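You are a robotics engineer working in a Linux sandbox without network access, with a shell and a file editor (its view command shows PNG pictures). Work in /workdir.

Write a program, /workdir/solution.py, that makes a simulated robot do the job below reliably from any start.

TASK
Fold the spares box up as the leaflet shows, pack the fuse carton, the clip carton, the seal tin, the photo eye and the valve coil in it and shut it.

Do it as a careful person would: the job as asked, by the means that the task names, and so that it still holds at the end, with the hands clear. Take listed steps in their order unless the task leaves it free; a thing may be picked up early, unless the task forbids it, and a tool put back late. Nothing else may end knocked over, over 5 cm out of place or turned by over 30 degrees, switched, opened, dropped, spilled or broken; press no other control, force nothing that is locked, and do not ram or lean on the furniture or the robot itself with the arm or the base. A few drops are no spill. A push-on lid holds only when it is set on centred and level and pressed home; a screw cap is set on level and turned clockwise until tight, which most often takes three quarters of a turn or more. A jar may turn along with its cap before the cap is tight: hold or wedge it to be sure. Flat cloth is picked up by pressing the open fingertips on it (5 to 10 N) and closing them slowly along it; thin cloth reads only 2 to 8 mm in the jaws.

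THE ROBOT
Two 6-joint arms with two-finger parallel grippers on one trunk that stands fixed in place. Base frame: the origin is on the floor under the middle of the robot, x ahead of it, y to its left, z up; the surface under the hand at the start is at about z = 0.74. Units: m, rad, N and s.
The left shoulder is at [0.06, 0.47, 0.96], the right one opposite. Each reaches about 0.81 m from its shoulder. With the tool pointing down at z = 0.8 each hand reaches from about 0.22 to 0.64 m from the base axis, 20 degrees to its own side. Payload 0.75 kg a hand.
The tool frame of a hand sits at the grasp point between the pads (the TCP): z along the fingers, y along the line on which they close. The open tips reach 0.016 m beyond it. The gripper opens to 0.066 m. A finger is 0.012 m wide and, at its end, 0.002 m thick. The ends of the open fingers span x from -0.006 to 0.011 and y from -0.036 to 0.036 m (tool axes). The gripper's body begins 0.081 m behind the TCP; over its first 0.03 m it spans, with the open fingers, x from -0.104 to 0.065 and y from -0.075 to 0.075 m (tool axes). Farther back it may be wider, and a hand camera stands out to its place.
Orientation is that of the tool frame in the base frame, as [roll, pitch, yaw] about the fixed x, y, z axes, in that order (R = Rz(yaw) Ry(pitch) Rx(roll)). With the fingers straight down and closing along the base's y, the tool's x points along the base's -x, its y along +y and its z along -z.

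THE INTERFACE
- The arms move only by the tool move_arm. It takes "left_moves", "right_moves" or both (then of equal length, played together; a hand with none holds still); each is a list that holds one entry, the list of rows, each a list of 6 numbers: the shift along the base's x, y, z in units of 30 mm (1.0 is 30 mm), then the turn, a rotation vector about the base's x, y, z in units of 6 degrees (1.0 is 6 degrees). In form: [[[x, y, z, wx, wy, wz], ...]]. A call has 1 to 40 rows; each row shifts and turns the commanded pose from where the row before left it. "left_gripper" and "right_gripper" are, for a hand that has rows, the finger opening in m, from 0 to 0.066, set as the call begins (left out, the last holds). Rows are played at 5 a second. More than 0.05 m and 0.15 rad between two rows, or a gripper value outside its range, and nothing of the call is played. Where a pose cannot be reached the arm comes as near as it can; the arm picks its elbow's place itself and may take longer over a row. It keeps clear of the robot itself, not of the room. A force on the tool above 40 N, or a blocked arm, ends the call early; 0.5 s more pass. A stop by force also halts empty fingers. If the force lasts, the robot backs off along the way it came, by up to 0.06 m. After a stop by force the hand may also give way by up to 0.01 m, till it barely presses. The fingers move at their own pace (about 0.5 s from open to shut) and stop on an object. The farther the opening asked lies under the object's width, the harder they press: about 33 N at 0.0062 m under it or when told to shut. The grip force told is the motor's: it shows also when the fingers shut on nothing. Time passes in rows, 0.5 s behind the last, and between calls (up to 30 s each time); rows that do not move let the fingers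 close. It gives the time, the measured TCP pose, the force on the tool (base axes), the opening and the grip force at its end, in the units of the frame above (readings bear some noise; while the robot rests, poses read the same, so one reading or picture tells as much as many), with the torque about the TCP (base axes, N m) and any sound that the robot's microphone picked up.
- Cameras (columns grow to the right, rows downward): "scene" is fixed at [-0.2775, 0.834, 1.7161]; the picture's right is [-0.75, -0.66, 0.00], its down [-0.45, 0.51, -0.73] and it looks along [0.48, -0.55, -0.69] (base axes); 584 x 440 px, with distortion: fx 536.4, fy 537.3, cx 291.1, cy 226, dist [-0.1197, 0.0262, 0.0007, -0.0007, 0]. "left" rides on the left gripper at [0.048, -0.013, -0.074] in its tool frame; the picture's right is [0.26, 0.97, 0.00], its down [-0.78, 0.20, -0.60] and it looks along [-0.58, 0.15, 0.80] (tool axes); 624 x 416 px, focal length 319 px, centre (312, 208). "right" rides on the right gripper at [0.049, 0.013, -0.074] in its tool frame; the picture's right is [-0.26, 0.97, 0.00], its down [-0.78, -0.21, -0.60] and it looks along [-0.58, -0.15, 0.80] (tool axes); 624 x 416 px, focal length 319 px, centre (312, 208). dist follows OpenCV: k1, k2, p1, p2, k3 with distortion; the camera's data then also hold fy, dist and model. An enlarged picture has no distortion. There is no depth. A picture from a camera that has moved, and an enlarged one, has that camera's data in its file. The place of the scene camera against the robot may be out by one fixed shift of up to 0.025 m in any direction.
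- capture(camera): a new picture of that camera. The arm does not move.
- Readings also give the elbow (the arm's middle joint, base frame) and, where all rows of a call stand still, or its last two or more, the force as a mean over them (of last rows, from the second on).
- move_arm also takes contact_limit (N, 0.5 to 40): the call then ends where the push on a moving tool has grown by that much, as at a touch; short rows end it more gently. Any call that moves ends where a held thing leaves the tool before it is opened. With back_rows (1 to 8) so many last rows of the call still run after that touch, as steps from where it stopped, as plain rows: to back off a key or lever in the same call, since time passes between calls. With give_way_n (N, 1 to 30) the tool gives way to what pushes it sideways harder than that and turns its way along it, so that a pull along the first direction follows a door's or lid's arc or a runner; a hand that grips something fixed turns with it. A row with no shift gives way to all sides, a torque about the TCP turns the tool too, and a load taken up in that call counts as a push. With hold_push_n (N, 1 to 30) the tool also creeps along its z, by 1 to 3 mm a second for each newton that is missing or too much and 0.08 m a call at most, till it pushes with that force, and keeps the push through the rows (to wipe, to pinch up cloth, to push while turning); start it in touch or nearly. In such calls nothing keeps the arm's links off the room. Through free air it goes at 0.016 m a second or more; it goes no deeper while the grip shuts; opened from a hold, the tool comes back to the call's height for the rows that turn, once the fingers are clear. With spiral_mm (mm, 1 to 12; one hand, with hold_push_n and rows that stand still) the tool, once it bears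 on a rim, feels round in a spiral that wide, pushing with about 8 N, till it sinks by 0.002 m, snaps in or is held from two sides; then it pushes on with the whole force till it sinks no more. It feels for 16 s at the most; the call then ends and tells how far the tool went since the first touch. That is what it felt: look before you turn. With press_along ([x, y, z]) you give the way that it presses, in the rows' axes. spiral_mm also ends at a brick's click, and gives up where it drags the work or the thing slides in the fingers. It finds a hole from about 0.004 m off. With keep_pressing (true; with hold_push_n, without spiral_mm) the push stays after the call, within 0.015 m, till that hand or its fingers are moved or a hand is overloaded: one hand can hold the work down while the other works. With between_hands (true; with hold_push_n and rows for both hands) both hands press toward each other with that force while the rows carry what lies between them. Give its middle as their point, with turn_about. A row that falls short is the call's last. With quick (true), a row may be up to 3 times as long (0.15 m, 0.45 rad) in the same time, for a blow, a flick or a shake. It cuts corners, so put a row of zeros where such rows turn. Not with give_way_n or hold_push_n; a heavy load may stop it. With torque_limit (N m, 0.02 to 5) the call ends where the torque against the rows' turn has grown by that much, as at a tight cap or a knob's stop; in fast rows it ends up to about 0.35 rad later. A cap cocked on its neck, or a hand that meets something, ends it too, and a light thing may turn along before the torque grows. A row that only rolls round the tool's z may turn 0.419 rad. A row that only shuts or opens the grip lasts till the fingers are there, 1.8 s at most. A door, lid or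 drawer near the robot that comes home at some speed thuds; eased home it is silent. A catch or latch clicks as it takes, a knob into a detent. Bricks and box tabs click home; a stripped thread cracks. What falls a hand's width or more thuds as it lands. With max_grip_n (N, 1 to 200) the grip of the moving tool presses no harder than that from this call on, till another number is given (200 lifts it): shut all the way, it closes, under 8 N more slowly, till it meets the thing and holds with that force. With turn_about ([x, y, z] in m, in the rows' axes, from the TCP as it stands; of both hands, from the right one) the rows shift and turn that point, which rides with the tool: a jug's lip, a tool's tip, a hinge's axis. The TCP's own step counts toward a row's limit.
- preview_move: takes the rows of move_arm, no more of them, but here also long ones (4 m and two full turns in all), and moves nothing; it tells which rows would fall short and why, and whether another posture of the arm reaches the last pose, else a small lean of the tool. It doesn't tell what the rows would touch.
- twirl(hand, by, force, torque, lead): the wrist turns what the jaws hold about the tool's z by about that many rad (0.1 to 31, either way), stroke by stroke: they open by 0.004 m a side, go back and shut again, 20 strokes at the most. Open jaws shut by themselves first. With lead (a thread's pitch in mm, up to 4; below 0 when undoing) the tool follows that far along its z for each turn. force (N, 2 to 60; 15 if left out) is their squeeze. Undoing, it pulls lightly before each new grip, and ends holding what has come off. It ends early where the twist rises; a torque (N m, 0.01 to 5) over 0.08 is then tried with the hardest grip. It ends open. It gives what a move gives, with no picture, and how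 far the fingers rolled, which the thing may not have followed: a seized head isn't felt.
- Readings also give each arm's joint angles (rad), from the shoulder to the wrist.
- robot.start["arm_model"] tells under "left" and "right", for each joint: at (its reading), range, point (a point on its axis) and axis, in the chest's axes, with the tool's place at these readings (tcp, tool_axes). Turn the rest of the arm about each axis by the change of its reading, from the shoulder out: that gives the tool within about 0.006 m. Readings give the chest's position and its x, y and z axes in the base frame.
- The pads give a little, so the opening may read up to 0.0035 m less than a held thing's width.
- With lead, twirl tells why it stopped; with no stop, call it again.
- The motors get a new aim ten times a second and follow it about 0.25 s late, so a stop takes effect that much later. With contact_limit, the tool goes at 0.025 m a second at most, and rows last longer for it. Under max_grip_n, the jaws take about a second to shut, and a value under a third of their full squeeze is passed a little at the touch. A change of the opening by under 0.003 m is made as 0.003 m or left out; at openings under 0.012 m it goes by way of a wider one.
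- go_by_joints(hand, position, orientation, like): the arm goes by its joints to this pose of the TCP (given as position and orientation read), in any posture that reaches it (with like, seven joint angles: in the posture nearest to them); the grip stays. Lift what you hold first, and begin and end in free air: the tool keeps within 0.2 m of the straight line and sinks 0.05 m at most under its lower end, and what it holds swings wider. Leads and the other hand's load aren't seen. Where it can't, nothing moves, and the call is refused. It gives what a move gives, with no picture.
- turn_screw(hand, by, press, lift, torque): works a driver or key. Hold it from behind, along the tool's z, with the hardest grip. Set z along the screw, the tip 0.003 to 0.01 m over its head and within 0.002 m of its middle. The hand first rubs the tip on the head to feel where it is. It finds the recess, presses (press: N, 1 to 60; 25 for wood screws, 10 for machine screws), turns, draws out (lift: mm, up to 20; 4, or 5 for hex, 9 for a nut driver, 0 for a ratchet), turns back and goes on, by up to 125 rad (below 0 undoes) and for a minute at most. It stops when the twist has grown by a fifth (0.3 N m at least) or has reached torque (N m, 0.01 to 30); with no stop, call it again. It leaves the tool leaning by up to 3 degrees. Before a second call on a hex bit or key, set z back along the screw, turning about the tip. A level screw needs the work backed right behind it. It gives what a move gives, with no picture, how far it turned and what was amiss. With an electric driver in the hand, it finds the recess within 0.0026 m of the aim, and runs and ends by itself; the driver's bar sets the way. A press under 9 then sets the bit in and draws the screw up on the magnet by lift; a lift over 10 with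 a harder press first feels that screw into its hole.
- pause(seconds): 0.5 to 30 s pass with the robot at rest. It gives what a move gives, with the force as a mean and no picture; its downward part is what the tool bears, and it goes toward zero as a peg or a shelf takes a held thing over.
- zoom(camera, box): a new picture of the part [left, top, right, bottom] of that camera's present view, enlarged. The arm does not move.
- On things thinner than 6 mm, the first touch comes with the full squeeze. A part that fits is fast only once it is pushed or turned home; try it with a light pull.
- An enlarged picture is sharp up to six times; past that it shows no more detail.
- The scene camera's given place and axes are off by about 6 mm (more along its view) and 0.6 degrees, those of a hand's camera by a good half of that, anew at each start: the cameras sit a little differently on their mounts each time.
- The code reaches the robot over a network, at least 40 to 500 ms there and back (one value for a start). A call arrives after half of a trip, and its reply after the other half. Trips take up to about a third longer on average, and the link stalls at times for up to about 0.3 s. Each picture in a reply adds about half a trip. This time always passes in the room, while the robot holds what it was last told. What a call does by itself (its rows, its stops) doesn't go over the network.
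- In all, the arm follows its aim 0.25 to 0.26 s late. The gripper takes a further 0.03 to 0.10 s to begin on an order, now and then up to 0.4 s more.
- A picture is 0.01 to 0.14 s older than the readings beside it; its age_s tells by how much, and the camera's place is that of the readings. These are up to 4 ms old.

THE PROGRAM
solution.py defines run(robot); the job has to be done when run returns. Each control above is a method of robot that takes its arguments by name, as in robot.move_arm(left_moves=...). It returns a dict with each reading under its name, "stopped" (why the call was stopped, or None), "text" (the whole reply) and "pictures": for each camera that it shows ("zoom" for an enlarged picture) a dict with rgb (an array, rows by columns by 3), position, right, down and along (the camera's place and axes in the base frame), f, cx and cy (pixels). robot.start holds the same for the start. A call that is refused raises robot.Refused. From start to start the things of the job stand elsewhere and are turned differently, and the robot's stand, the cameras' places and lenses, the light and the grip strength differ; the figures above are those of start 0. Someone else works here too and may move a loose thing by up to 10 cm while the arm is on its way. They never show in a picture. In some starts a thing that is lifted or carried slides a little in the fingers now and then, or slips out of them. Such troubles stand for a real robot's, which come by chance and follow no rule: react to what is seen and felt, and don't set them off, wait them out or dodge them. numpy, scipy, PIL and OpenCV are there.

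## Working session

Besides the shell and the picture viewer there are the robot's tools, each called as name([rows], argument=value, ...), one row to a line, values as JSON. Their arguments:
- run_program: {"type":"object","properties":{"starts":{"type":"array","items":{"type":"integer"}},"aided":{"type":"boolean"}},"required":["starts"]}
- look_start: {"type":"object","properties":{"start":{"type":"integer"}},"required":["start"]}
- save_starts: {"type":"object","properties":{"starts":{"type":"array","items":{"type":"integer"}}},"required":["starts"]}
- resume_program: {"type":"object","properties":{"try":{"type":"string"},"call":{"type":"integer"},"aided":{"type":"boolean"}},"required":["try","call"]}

Start 0 reads:
clock: 0.0
left_position: [0.3735, 0.1853, 0.9673]
left_orientation: [3.131, -0.01, 3.14]
left_force: [-0.1, -0.1, -0.8]
left_torque: [-0.04, -0.05, -0.01]
left_gripper_width: 0.066
left_grip_force: 0.1
left_joint angles: [0.737, 0.26, 0.0, 1.539, 0.0, 1.36, 0.733]
left_elbow: [0.16, 0.38, 1.2349]
right_position: [0.3381, -0.0997, 1.0166]
right_orientation: [-3.131, -0.009, -3.136]
right_force: [-0.5, 1.0, 0.1]
right_torque: [0.01, 0.04, -0.01]
right_gripper_width: 0.066
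right_grip_force: 0.1
right_joint angles: [0.927, 0.377, 0.0, 1.197, 0.002, 1.583, 0.92]
right_elbow: [0.16, -0.3381, 1.217]
chest position: [-0.0001, 0.0001, 0.96]
chest axes: [[1.0, -0.0002, 0.0], [0.0002, 1.0, 0.0], [0.0, 0.0, 1.0]]
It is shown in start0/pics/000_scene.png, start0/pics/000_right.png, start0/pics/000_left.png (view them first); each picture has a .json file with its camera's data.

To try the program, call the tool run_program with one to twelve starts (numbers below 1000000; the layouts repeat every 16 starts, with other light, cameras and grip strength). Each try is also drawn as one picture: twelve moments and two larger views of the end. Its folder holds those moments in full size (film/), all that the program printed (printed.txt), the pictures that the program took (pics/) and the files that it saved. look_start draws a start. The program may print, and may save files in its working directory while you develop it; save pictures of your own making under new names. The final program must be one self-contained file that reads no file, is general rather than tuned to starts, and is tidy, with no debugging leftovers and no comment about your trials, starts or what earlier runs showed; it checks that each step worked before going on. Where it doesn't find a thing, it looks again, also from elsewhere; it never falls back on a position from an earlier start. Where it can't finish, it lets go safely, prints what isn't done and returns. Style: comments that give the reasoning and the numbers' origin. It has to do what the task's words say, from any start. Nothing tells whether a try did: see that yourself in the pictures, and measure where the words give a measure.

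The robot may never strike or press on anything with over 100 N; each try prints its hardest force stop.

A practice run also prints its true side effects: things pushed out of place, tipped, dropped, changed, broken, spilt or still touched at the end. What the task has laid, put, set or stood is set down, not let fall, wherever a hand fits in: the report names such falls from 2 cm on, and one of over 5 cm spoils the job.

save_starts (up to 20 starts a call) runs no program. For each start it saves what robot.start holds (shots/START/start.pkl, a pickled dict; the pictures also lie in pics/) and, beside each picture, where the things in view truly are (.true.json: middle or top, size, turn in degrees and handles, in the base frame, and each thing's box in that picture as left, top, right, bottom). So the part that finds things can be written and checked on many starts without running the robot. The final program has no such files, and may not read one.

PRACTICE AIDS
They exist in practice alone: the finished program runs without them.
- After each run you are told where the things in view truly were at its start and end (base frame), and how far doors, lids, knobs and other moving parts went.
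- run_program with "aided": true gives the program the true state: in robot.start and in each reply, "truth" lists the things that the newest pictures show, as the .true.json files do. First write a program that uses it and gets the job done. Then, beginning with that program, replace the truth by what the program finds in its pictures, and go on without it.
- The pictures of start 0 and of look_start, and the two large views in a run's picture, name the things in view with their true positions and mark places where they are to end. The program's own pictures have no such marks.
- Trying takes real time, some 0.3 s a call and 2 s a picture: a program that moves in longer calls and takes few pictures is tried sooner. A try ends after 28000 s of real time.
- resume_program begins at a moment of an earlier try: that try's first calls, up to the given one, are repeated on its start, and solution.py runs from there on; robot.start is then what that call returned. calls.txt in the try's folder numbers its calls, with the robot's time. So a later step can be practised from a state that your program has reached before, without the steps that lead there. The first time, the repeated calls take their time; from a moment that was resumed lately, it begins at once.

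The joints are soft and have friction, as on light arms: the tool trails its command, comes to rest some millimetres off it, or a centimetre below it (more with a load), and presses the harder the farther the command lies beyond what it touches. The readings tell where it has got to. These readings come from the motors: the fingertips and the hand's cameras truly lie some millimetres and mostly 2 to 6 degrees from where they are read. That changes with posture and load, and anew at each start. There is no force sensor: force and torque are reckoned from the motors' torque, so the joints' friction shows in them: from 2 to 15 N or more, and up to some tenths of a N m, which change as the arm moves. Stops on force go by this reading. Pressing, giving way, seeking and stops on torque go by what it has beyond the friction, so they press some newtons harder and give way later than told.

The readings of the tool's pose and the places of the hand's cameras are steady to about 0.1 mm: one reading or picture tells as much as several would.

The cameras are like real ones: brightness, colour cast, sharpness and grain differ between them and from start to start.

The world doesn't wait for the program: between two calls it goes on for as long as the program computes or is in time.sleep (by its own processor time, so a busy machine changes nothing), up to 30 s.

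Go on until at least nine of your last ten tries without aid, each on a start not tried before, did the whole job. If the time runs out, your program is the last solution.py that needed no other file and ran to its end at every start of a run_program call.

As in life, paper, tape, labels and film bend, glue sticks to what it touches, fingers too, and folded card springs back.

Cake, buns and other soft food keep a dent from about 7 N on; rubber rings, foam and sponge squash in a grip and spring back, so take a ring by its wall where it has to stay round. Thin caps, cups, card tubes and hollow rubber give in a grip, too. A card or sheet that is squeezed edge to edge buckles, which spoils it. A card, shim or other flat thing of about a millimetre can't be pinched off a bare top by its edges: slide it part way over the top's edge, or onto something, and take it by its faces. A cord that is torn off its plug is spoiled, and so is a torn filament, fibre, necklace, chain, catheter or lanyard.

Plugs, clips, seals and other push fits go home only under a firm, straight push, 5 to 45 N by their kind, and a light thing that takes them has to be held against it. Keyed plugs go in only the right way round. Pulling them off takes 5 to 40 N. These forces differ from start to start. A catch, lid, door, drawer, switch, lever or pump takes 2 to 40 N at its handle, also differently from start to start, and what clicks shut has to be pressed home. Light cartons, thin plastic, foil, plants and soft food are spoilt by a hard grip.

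```bash
cd /workdir; ls -laR . | head -50; cat start0/pics/*.json; nproc; free -g; python3 -V
```

```text
.:
total 16
drwxr-xr-x  4 agent agent 4096 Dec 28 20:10 .
drwxr-xr-x 22 root  root  4096 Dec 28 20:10 ..
drwxr-xr-x  2 agent agent 4096 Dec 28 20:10 pics
drwxr-xr-x  3 agent agent 4096 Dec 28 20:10 start0

./pics:
total 8
drwxr-xr-x 2 agent agent 4096 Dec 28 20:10 .
drwxr-xr-x 4 agent agent 4096 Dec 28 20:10 ..

./start0:
total 12
drwxr-xr-x 3 agent agent 4096 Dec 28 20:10 .
drwxr-xr-x 4 agent agent 4096 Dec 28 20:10 ..
drwxr-xr-x 2 agent agent 4096 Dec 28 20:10 pics

./start0/pics:
total 1156
drwxr-xr-x 2 agent agent   4096 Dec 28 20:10 .
drwxr-xr-x 3 agent agent   4096 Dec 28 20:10 ..
-rw-r--r-- 1 agent agent    195 Jan  1  1970 000_left.json
-rw-r--r-- 1 agent agent 366973 Jan  1  1970 000_left.png
-rw-r--r-- 1 agent agent    198 Jan  1  1970 000_right.json
-rw-r--r-- 1 agent agent 356780 Jan  1  1970 000_right.png
-rw-r--r-- 1 agent agent    276 Jan  1  1970 000_scene.json
-rw-r--r-- 1 agent agent 431704 Jan  1  1970 000_scene.png
{"position": [0.3253, 0.1718, 1.0417], "right": [-0.2531, 0.9674, 0.0135], "down": [0.7828, 0.1965, 0.5904], "along": [0.5685, 0.16, -0.807], "f": 319.2, "cx": 312.0, "cy": 208.0, "age_s": 0.135}{"position": [0.2905, -0.0868, 1.0907], "right": [0.2514, 0.9678, -0.012], "down": [0.782, -0.1958, 0.5918], "along": [0.5704, -0.1581, -0.806], "f": 319.2, "cx": 312.0, "cy": 208.0, "age_s": 0.111}{"position": [-0.2775, 0.834, 1.7161], "right": [-0.7513, -0.66, 0.0], "down": [-0.4521, 0.5147, -0.7285], "along": [0.4808, -0.5473, -0.6851], "f": 536.4, "cx": 291.1, "cy": 226.0, "fy": 537.3, "dist": [-0.1197, 0.0262, 0.0007, -0.0007, 0], "model": "radial", "age_s": 0.118}2
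               total        used        free      shared  buff/cache   available
Mem:               3           0           3           0           0           3
Swap:              0           0           0
Python 3.13.15
```

View /workdir/start0/pics/000_scene.png

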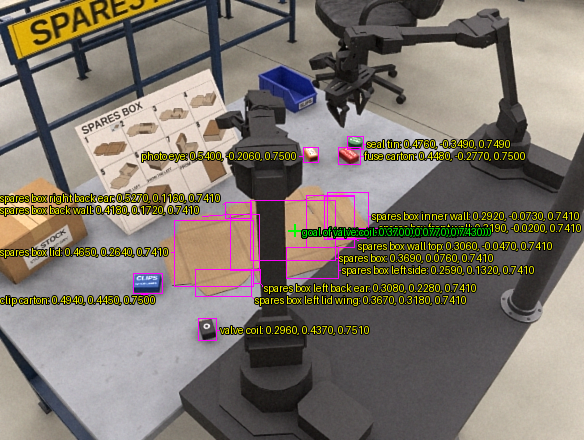

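View /workdir/start0/pics/000_right.png

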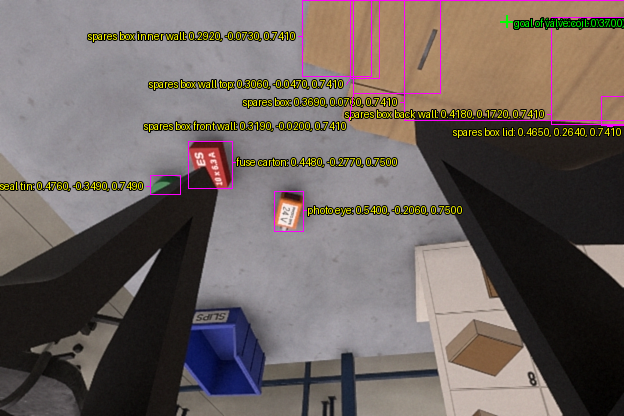

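View /workdir/start0/pics/000_left.png

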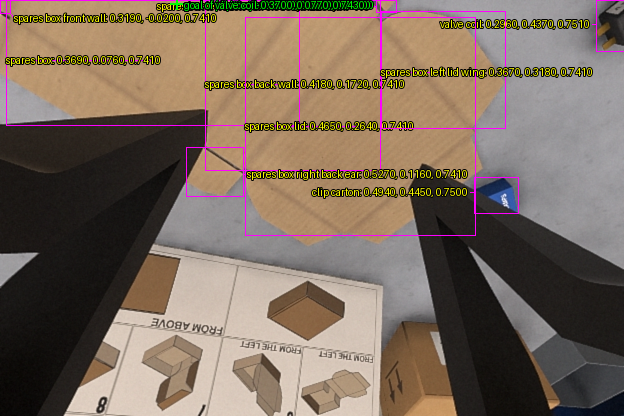

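save_starts(starts=[0,1,2,3,4,5,6,7,8,9,10,11,12,13,14,15])

```text
shots/0: start.pkl, pics/000_scene.true.json, pics/000_right.true.json, pics/000_left.true.json
shots/1: start.pkl, pics/000_scene.true.json, pics/000_right.true.json, pics/000_left.true.json
shots/2: start.pkl, pics/000_scene.true.json, pics/000_right.true.json, pics/000_left.true.json
shots/3: start.pkl, pics/000_scene.true.json, pics/000_right.true.json, pics/000_left.true.json
shots/4: start.pkl, pics/000_scene.true.json, pics/000_right.true.json, pics/000_left.true.json
shots/5: start.pkl, pics/000_scene.true.json, pics/000_right.true.json, pics/000_left.true.json
shots/6: start.pkl, pics/000_scene.true.json, pics/000_right.true.json, pics/000_left.true.json
shots/7: start.pkl, pics/000_scene.true.json, pics/000_right.true.json, pics/000_left.true.json
shots/8: start.pkl, pics/000_scene.true.json, pics/000_right.true.json, pics/000_left.true.json
shots/9: start.pkl, pics/000_scene.true.json, pics/000_right.true.json, pics/000_left.true.json
shots/10: start.pkl, pics/000_scene.true.json, pics/000_right.true.json, pics/000_left.true.json
shots/11: start.pkl, pics/000_scene.true.json, pics/000_right.true.json, pics/000_left.true.json
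shots/12: start.pkl, pics/000_scene.true.json, pics/000_right.true.json, pics/000_left.true.json
shots/13: start.pkl, pics/000_scene.true.json, pics/000_right.true.json, pics/000_left.true.json
shots/14: start.pkl, pics/000_scene.true.json, pics/000_right.true.json, pics/000_left.true.json
shots/15: start.pkl, pics/000_scene.true.json, pics/000_right.true.json, pics/000_left.true.json
```

```bash
cd /workdir; ls -R shots | head -30; cat shots/0/pics/*scene.true.json
```

```text
shots:
0
1
10
11
12
13
14
15
2
3
4
5
6
7
8
9

shots/0:
pics
start.pkl

shots/0/pics:
000_left.json
000_left.png
000_left.true.json
000_right.json
000_right.png
000_right.true.json
000_scene.json
{"time_s": 0.0, "things": [{"name": "spares box", "centre": [0.369, 0.076, 0.741], "size": [0.193, 0.163, 0.003], "yaw": -27.0, "tilt": 0, "foot_top_z": [0.74, 0.743], "box": [250, 200, 335, 260]}, {"name": "fuse carton", "centre": [0.448, -0.277, 0.75], "size": [0.056, 0.036, 0.02], "yaw": 168.0, "tilt": 0, "foot_top_z": [0.74, 0.76], "box": [338, 147, 360, 164]}, {"name": "spares box inside", "top": [0.37, 0.077, 0.743], "size": [0.166, 0.126], "yaw": -27.0}, {"name": "clip carton", "centre": [0.494, 0.445, 0.75], "size": [0.06, 0.04, 0.02], "yaw": -136.0, "tilt": 0, "foot_top_z": [0.74, 0.76], "box": [133, 273, 162, 293]}, {"name": "seal tin", "centre": [0.476, -0.349, 0.749], "size": [0.048, 0.048, 0.019], "yaw": 14.0, "tilt": 0, "foot_top_z": [0.74, 0.759], "box": [347, 136, 363, 149]}, {"name": "photo eye", "centre": [0.54, -0.206, 0.75], "size": [0.058, 0.03, 0.02], "yaw": -29.0, "tilt": 0, "foot_top_z": [0.74, 0.76], "box": [303, 147, 318, 162]}, {"name": "valve coil", "centre": [0.296, 0.437, 0.751], "size": [0.047, 0.03, 0.022], "yaw": -29.0, "tilt": 0, "foot_top_z": [0.74, 0.762], "box": [198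, 318, 216, 340]}, {"name": "spares box back wall", "centre": [0.418, 0.172, 0.741], "moves": "turns", "axis": [0.89, -0.46, 0.0], "pivot": [0.406, 0.149, 0.741], "now": -0.0, "shut_open": [90.0, 0.0], "box": [230, 214, 259, 270]}, {"name": "spares box left back ear", "centre": [0.308, 0.228, 0.741], "handles": [[0.328, 0.243, 0.741]], "moves": "turns", "axis": [0.89, -0.46, 0.0], "pivot": [0.294, 0.202, 0.741], "now": 0.0, "shut_open": [90.0, 0.0], "box": [253, 269, 260, 283]}, {"name": "spares box lid", "centre": [0.465, 0.264, 0.741], "moves": "turns", "axis": [0.89, -0.46, 0.0], "pivot": [0.43, 0.196, 0.741], "now": 0.0, "shut_open": [90.0, 0.0], "box": [174, 220, 253, 286]}, {"name": "spares box left side", "centre": [0.259, 0.132, 0.741], "moves": "turns", "axis": [0.46, 0.89, 0.0], "pivot": [0.283, 0.12, 0.741], "now": 0.0, "shut_open": [90.0, 0.0], "box": [286, 247, 338, 278]}, {"name": "spares box left lid wing", "centre": [0.367, 0.318, 0.741], "handles": [[0.357, 0.337, 0.741]], "moves": "turns", "axis": [0.46, 0.89, 0.0], "pivot": [0.383, 0.306, 0.741], "now": 0.0, "shut_open": [90.0, 0.0], "box": [195, 269, 251, 296]}, {"name": "spares box right back ear", "centre": [0.527, 0.116, 0.741], "handles": [[0.534, 0.138, 0.741]], "moves": "turns", "axis": [0.89, -0.46, 0.0], "pivot": [0.515, 0.089, 0.741], "now": 0.0, "shut_open": [90.0, 0.0], "box": [225, 202, 251, 218]}, {"name": "spares box inner wall", "centre": [0.292, -0.073, 0.741], "handles": [[0.284, -0.089, 0.741]], "moves": "turns", "axis": [-0.89, 0.46, 0.0], "pivot": [0.304, -0.05, 0.741], "now": -0.0, "shut_open": [90.0, 0.0], "box": [327, 192, 368, 238]}, {"name": "spares box wall top", "centre": [0.306, -0.047, 0.741], "moves": "turns", "axis": [-0.89, 0.46, 0.0], "pivot": [0.307, -0.044, 0.741], "now":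 -0.0, "shut_open": [90.0, 0.0], "box": [324, 196, 354, 239]}, {"name": "spares box front wall", "centre": [0.319, -0.02, 0.741], "moves": "turns", "axis": [-0.89, 0.46, 0.0], "pivot": [0.332, 0.003, 0.741], "now": -0.0, "shut_open": [90.0, 0.0], "box": [306, 195, 354, 247]}]}
```

```bash
cd /workdir; python3 -c "
import json,pickle
import numpy as np
seen={}
for s in range(16):
  for c in ['scene','left','right']:
    for t in json.load(open(f'shots/{s}/pics/000_{c}.true.json'))['things']:
        seen.setdefault(s,{})[t['name']]=t
for s in range(16):
    print('---',s)
    for n,t in seen[s].items():
        if 'moves' not in t: print('  ',n,t.get('centre',t.get('top')),t['size'],t['yaw'])
print(set(n for s in seen for n in seen[s]))
d=pickle.load(open('shots/0/start.pkl','rb'))
for k,v in d.items():
    if k!='pictures': print(k,v)
"
python3 -c "
from PIL import Image
ims=[Image.open(f'/workdir/shots/{s}/pics/000_scene.png') for s in range(16)]
print([i.size for i in ims])
for k in range(4):
  W=Image.new('RGB',(584*2,440*2))
  for j in range(4): W.paste(ims[k*4+j],((j%2)*584,(j//2)*440))
  W.save(f'/tmp/m{k}.png')
"
```

```text
--- 0
   spares box [0.369, 0.076, 0.741] [0.193, 0.163, 0.003] -27.0
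   fuse carton [0.448, -0.277, 0.75] [0.056, 0.036, 0.02] 168.0
   spares box inside [0.37, 0.077, 0.743] [0.166, 0.126] -27.0
   clip carton [0.494, 0.445, 0.75] [0.06, 0.04, 0.02] -136.0
   seal tin [0.476, -0.349, 0.749] [0.048, 0.048, 0.019] 14.0
   photo eye [0.54, -0.206, 0.75] [0.058, 0.03, 0.02] -29.0
   valve coil [0.296, 0.437, 0.751] [0.047, 0.03, 0.022] -29.0
--- 1
   spares box [0.402, 0.022, 0.741] [0.193, 0.163, 0.003] -9.0
   fuse carton [0.576, -0.222, 0.75] [0.056, 0.036, 0.02] 39.0
   spares box inside [0.402, 0.024, 0.743] [0.166, 0.126] -9.0
   clip carton [0.417, 0.423, 0.75] [0.06, 0.04, 0.02] -179.0
   seal tin [0.424, -0.301, 0.749] [0.048, 0.048, 0.019] 16.0
   photo eye [0.284, -0.235, 0.75] [0.058, 0.03, 0.02] -31.0
   valve coil [0.559, 0.389, 0.751] [0.047, 0.03, 0.022] 42.0
--- 2
   spares box [0.397, -0.009, 0.741] [0.193, 0.163, 0.003] 2.0
   fuse carton [0.383, -0.287, 0.75] [0.056, 0.036, 0.02] -97.0
   spares box inside [0.397, -0.008, 0.743] [0.166, 0.126] 2.0
   clip carton [0.562, 0.375, 0.75] [0.06, 0.04, 0.02] 79.0
   seal tin [0.538, -0.311, 0.749] [0.048, 0.048, 0.019] -177.0
   photo eye [0.584, -0.224, 0.75] [0.058, 0.03, 0.02] 178.0
   valve coil [0.451, 0.382, 0.751] [0.047, 0.03, 0.022] 46.0
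--- 3
   spares box [0.371, 0.032, 0.741] [0.193, 0.163, 0.003] -3.0
   fuse carton [0.254, -0.302, 0.75] [0.056, 0.036, 0.02] 14.0
   spares box inside [0.371, 0.034, 0.743] [0.166, 0.126] -3.0
   clip carton [0.547, 0.413, 0.75] [0.06, 0.04, 0.02] -56.0
   seal tin [0.543, -0.212, 0.749] [0.048, 0.048, 0.019] 110.0
   photo eye [0.42, -0.261, 0.75] [0.058, 0.03, 0.02] -46.0
   valve coil [0.414, 0.388, 0.751] [0.047, 0.03, 0.022] -31.0
--- 4
   spares box [0.411, 0.049, 0.741] [0.193, 0.163, 0.003] -155.0
   fuse carton [0.3, -0.329, 0.75] [0.056, 0.036, 0.02] -172.0
   spares box inside [0.412, 0.048, 0.743] [0.166, 0.126] -155.0
   clip carton [0.599, 0.202, 0.75] [0.06, 0.04, 0.02] -163.0
   seal tin [0.333, -0.481, 0.749] [0.048, 0.048, 0.019] 68.0
   photo eye [0.373, -0.324, 0.75] [0.058, 0.03, 0.02] 76.0
   valve coil [0.391, 0.302, 0.751] [0.047, 0.03, 0.022] -29.0
--- 5
   spares box [0.407, 0.008, 0.741] [0.193, 0.163, 0.003] -8.0
   fuse carton [0.41, -0.337, 0.75] [0.056, 0.036, 0.02] -142.0
   spares box inside [0.407, 0.01, 0.743] [0.166, 0.126] -8.0
   clip carton [0.362, 0.38, 0.75] [0.06, 0.04, 0.02] 63.0
   seal tin [0.274, -0.244, 0.749] [0.048, 0.048, 0.019] 174.0
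   photo eye [0.494, -0.239, 0.75] [0.058, 0.03, 0.02] 113.0
   valve coil [0.474, 0.422, 0.751] [0.047, 0.03, 0.022] 74.0
--- 6
   spares box [0.365, -0.115, 0.741] [0.193, 0.163, 0.003] 5.0
   fuse carton [0.4, -0.461, 0.75] [0.056, 0.036, 0.02] -78.0
   spares box inside [0.365, -0.114, 0.743] [0.166, 0.126] 5.0
   clip carton [0.567, 0.248, 0.75] [0.06, 0.04, 0.02] -36.0
   seal tin [0.503, -0.483, 0.749] [0.048, 0.048, 0.019] -149.0
   photo eye [0.551, -0.218, 0.75] [0.058, 0.03, 0.02] -134.0
   valve coil [0.404, 0.331, 0.751] [0.047, 0.03, 0.022] 119.0
--- 7
   spares box [0.433, -0.065, 0.741] [0.193, 0.163, 0.003] 9.0
   fuse carton [0.679, -0.224, 0.75] [0.056, 0.036, 0.02] 23.0
   spares box inside [0.432, -0.063, 0.743] [0.166, 0.126] 9.0
   clip carton [0.382, 0.374, 0.75] [0.06, 0.04, 0.02] -86.0
   seal tin [0.428, -0.314, 0.749] [0.048, 0.048, 0.019] -85.0
   photo eye [0.288, -0.346, 0.75] [0.058, 0.03, 0.02] -147.0
   valve coil [0.285, 0.306, 0.751] [0.047, 0.03, 0.022] 171.0
--- 8
   spares box [0.398, -0.128, 0.741] [0.193, 0.163, 0.003] 33.0
   fuse carton [0.519, -0.382, 0.75] [0.056, 0.036, 0.02] -179.0
   clip carton [0.431, 0.3, 0.75] [0.06, 0.04, 0.02] -23.0
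   seal tin [0.404, -0.389, 0.749] [0.048, 0.048, 0.019] 163.0
   photo eye [0.282, -0.557, 0.75] [0.058, 0.03, 0.02] -131.0
   valve coil [0.247, 0.211, 0.751] [0.047, 0.03, 0.022] 90.0
--- 9
   spares box [0.331, -0.058, 0.741] [0.193, 0.163, 0.003] -3.0
   fuse carton [0.321, -0.367, 0.75] [0.056, 0.036, 0.02] -157.0
   spares box inside [0.331, -0.056, 0.743] [0.166, 0.126] -3.0
   clip carton [0.256, 0.324, 0.75] [0.06, 0.04, 0.02] 84.0
   photo eye [0.453, -0.286, 0.75] [0.058, 0.03, 0.02] 78.0
   valve coil [0.35, 0.328, 0.751] [0.047, 0.03, 0.022] 132.0
--- 10
   spares box [0.478, 0.029, 0.741] [0.193, 0.163, 0.003] -17.0
   fuse carton [0.65, -0.275, 0.75] [0.056, 0.036, 0.02] 112.0
   spares box inside [0.479, 0.031, 0.743] [0.166, 0.126] -17.0
   clip carton [0.358, 0.508, 0.75] [0.06, 0.04, 0.02] -137.0
   seal tin [0.653, -0.134, 0.749] [0.048, 0.048, 0.019] 9.0
   photo eye [0.448, -0.248, 0.75] [0.058, 0.03, 0.02] -25.0
   valve coil [0.51, 0.444, 0.751] [0.047, 0.03, 0.022] -155.0
--- 11
   spares box [0.346, -0.123, 0.741] [0.193, 0.163, 0.003] -7.0
   fuse carton [0.276, -0.375, 0.75] [0.056, 0.036, 0.02] 173.0
   spares box inside [0.346, -0.121, 0.743] [0.166, 0.126] -7.0
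   clip carton [0.503, 0.367, 0.75] [0.06, 0.04, 0.02] 153.0
   seal tin [0.36, -0.444, 0.749] [0.048, 0.048, 0.019] 49.0
   photo eye [0.474, -0.428, 0.75] [0.058, 0.03, 0.02] -69.0
   valve coil [0.455, 0.28, 0.751] [0.047, 0.03, 0.022] -75.0
--- 12
   spares box [0.377, -0.006, 0.741] [0.193, 0.163, 0.003] -10.0
   fuse carton [0.377, -0.385, 0.75] [0.056, 0.036, 0.02] 145.0
   spares box inside [0.377, -0.004, 0.743] [0.166, 0.126] -10.0
   clip carton [0.519, 0.39, 0.75] [0.06, 0.04, 0.02] 68.0
   seal tin [0.392, -0.298, 0.749] [0.048, 0.048, 0.019] 28.0
   photo eye [0.292, -0.258, 0.75] [0.058, 0.03, 0.02] -175.0
   valve coil [0.422, 0.34, 0.751] [0.047, 0.03, 0.022] -94.0
--- 13
   spares box [0.462, -0.147, 0.741] [0.193, 0.163, 0.003] 5.0
   fuse carton [0.612, -0.529, 0.75] [0.056, 0.036, 0.02] 93.0
   spares box inside [0.462, -0.145, 0.743] [0.166, 0.126] 5.0
   clip carton [0.483, 0.383, 0.75] [0.06, 0.04, 0.02] 167.0
   seal tin [0.392, -0.496, 0.749] [0.048, 0.048, 0.019] 144.0
   photo eye [0.585, -0.427, 0.75] [0.058, 0.03, 0.02] 141.0
   valve coil [0.579, 0.172, 0.751] [0.047, 0.03, 0.022] 131.0
--- 14
   spares box [0.397, 0.041, 0.741] [0.193, 0.163, 0.003] 33.0
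   fuse carton [0.39, -0.231, 0.75] [0.056, 0.036, 0.02] -70.0
   spares box inside [0.396, 0.043, 0.743] [0.166, 0.126] 33.0
   clip carton [0.27, 0.437, 0.75] [0.06, 0.04, 0.02] -74.0
   seal tin [0.545, -0.378, 0.749] [0.048, 0.048, 0.019] 40.0
   photo eye [0.261, -0.261, 0.75] [0.058, 0.03, 0.02] 47.0
   valve coil [0.43, 0.508, 0.751] [0.047, 0.03, 0.022] -180.0
--- 15
   spares box [0.374, -0.047, 0.741] [0.193, 0.163, 0.003] -3.0
   fuse carton [0.33, -0.281, 0.75] [0.056, 0.036, 0.02] -2.0
   spares box inside [0.374, -0.046, 0.743] [0.166, 0.126] -3.0
   clip carton [0.584, 0.428, 0.75] [0.06, 0.04, 0.02] 102.0
   seal tin [0.427, -0.426, 0.749] [0.048, 0.048, 0.019] -4.0
   photo eye [0.539, -0.32, 0.75] [0.058, 0.03, 0.02] -76.0
   valve coil [0.288, 0.282, 0.751] [0.047, 0.03, 0.022] -108.0
{'spares box wall top', 'spares box lid', 'valve coil', 'spares box front wall', 'spares box inside', 'spares box', 'spares box lid flap', 'photo eye', 'spares box right back ear', 'fuse carton', 'spares box right lid wing', 'spares box right side', 'spares box back wall', 'spares box left back ear', 'clip carton', 'spares box left side', 'spares box left lid wing', 'spares box left front ear', 'spares box inner wall', 'seal tin', 'spares box right front ear'}
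stopped None
text clock: 0.0
left_position: [0.3735, 0.1853, 0.9673]
left_orientation: [3.131, -0.01, 3.14]
left_force: [-0.1, -0.1, -0.8]
left_torque: [-0.04, -0.05, -0.01]
left_gripper_width: 0.066
left_grip_force: 0.1
left_joint angles: [0.737, 0.26, 0.0, 1.539, 0.0, 1.36, 0.733]
left_elbow: [0.16, 0.38, 1.2349]
right_position: [0.3381, -0.0997, 1.0166]
right_orientation: [-3.131, -0.009, -3.136]
right_force: [-0.5, 1.0, 0.1]
right_torque: [0.01, 0.04, -0.01]
right_gripper_width: 0.066
right_grip_force: 0.1
right_joint angles: [0.927, 0.377, 0.0, 1.197, 0.002, 1.583, 0.92]
right_elbow: [0.16, -0.3381, 1.217]
chest position: [-0.0001, 0.0001, 0.96]
chest axes: [[1.0, -0.0002, 0.0], [0.0002, 1.0, 0.0], [0.0, 0.0, 1.0]]
clock 0.0
left_position [0.3735, 0.1853, 0.9673]
left_orientation [3.131, -0.01, 3.14]
left_force [-0.1, -0.1, -0.8]
left_torque [-0.04, -0.05, -0.01]
left_gripper_width 0.066
left_grip_force 0.1
left_joint angles [0.737, 0.26, 0.0, 1.539, 0.0, 1.36, 0.733]
left_elbow [0.16, 0.38, 1.2349]
right_position [0.3381, -0.0997, 1.0166]
right_orientation [-3.131, -0.009, -3.136]
right_force [-0.5, 1.0, 0.1]
right_torque [0.01, 0.04, -0.01]
right_gripper_width 0.066
right_grip_force 0.1
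right_joint angles [0.927, 0.377, 0.0, 1.197, 0.002, 1.583, 0.92]
right_elbow [0.16, -0.3381, 1.217]
chest position [-0.0001, 0.0001, 0.96]
chest axes [[1.0, -0.0002, 0.0], [0.0002, 1.0, 0.0], [0.0, 0.0, 1.0]]
arm_model {'left': {'at': [0.73705, 0.25953, 0.0, 1.53886, 0.0, 1.35944, 0.73391], 'range': [[-3.05433, 3.05433], [-1.81514, 1.22173], [0.0, 0.0], [0.03491, 3.10669], [-3.05433, 3.05433], [-1.8326, 2.19911], [-3.05433, 3.05433]], 'point': [[0.06, 0.47, -0.048], [0.06, 0.47, 0.0], [0.06, 0.47, 0.0], [0.1596, 0.3796, 0.2747], [0.3039, 0.2486, 0.2295], [0.376, 0.1831, 0.2069], [0.3748, 0.1843, 0.1022]], 'axis': [[0.0, 0.0, -1.0], [0.6721, 0.7404, 0.0], [0.0, 0.0, 0.0], [0.6721, 0.7404, 0.0], [-0.7213, 0.6548, 0.2257], [0.6721, 0.7404, 0.0], [0.012, -0.0109, 0.9999]], 'slides': [False, False, False, False, False, False, False], 'tcp': [0.3737, 0.1853, 0.0072], 'tool_axes': [[-0.9999, 0.0024, 0.0113], [0.0025, 0.9999, 0.0109], [-0.0112, 0.0109, -0.9999]]}, 'right': {'at': [0.92625, 0.37682, 0.0, 1.1966, 0.00175, 1.58214, 0.92031], 'range': [[-3.05433, 3.05433], [-1.81514, 1.22173], [0.0, 0.0], [0.03491, 3.10669], [-3.05433, 3.05433], [-1.8326, 2.19911], [-3.05433, 3.05433]], 'point': [[0.06, -0.47, -0.0481], [0.06, -0.47, 0.0], [0.06, -0.47, 0.0], [0.1596, -0.3375, 0.257], [0.2798, -0.1776, 0.2565], [0.3399, -0.0977, 0.2562], [0.3388, -0.0987, 0.1515]], 'axis': [[0.0, 0.0, 1.0], [-0.7994, 0.6009, 0.0], [0.0, 0.0, 0.0], [-0.7994, 0.6009, 0.0], [0.6009, 0.7994, -0.0026], [-0.7994, 0.6009, 0.0018], [-0.0098, -0.0101, -0.9999]], 'slides': [False, False, False, False, False, False, False], 'tcp': [0.338, -0.0997, 0.0565], 'tool_axes': [[-0.9999, -0.0052, 0.0091], [-0.0053, 0.9999, -0.0101], [-0.009, -0.0101, -0.9999]]}}
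[(584, 440), (584, 440), (584, 440), (584, 440), (584, 440), (584, 440), (584, 440), (584, 440), (584, 440), (584, 440), (584, 440), (584, 440), (584, 440), (584, 440), (584, 440), (584, 440)]
```

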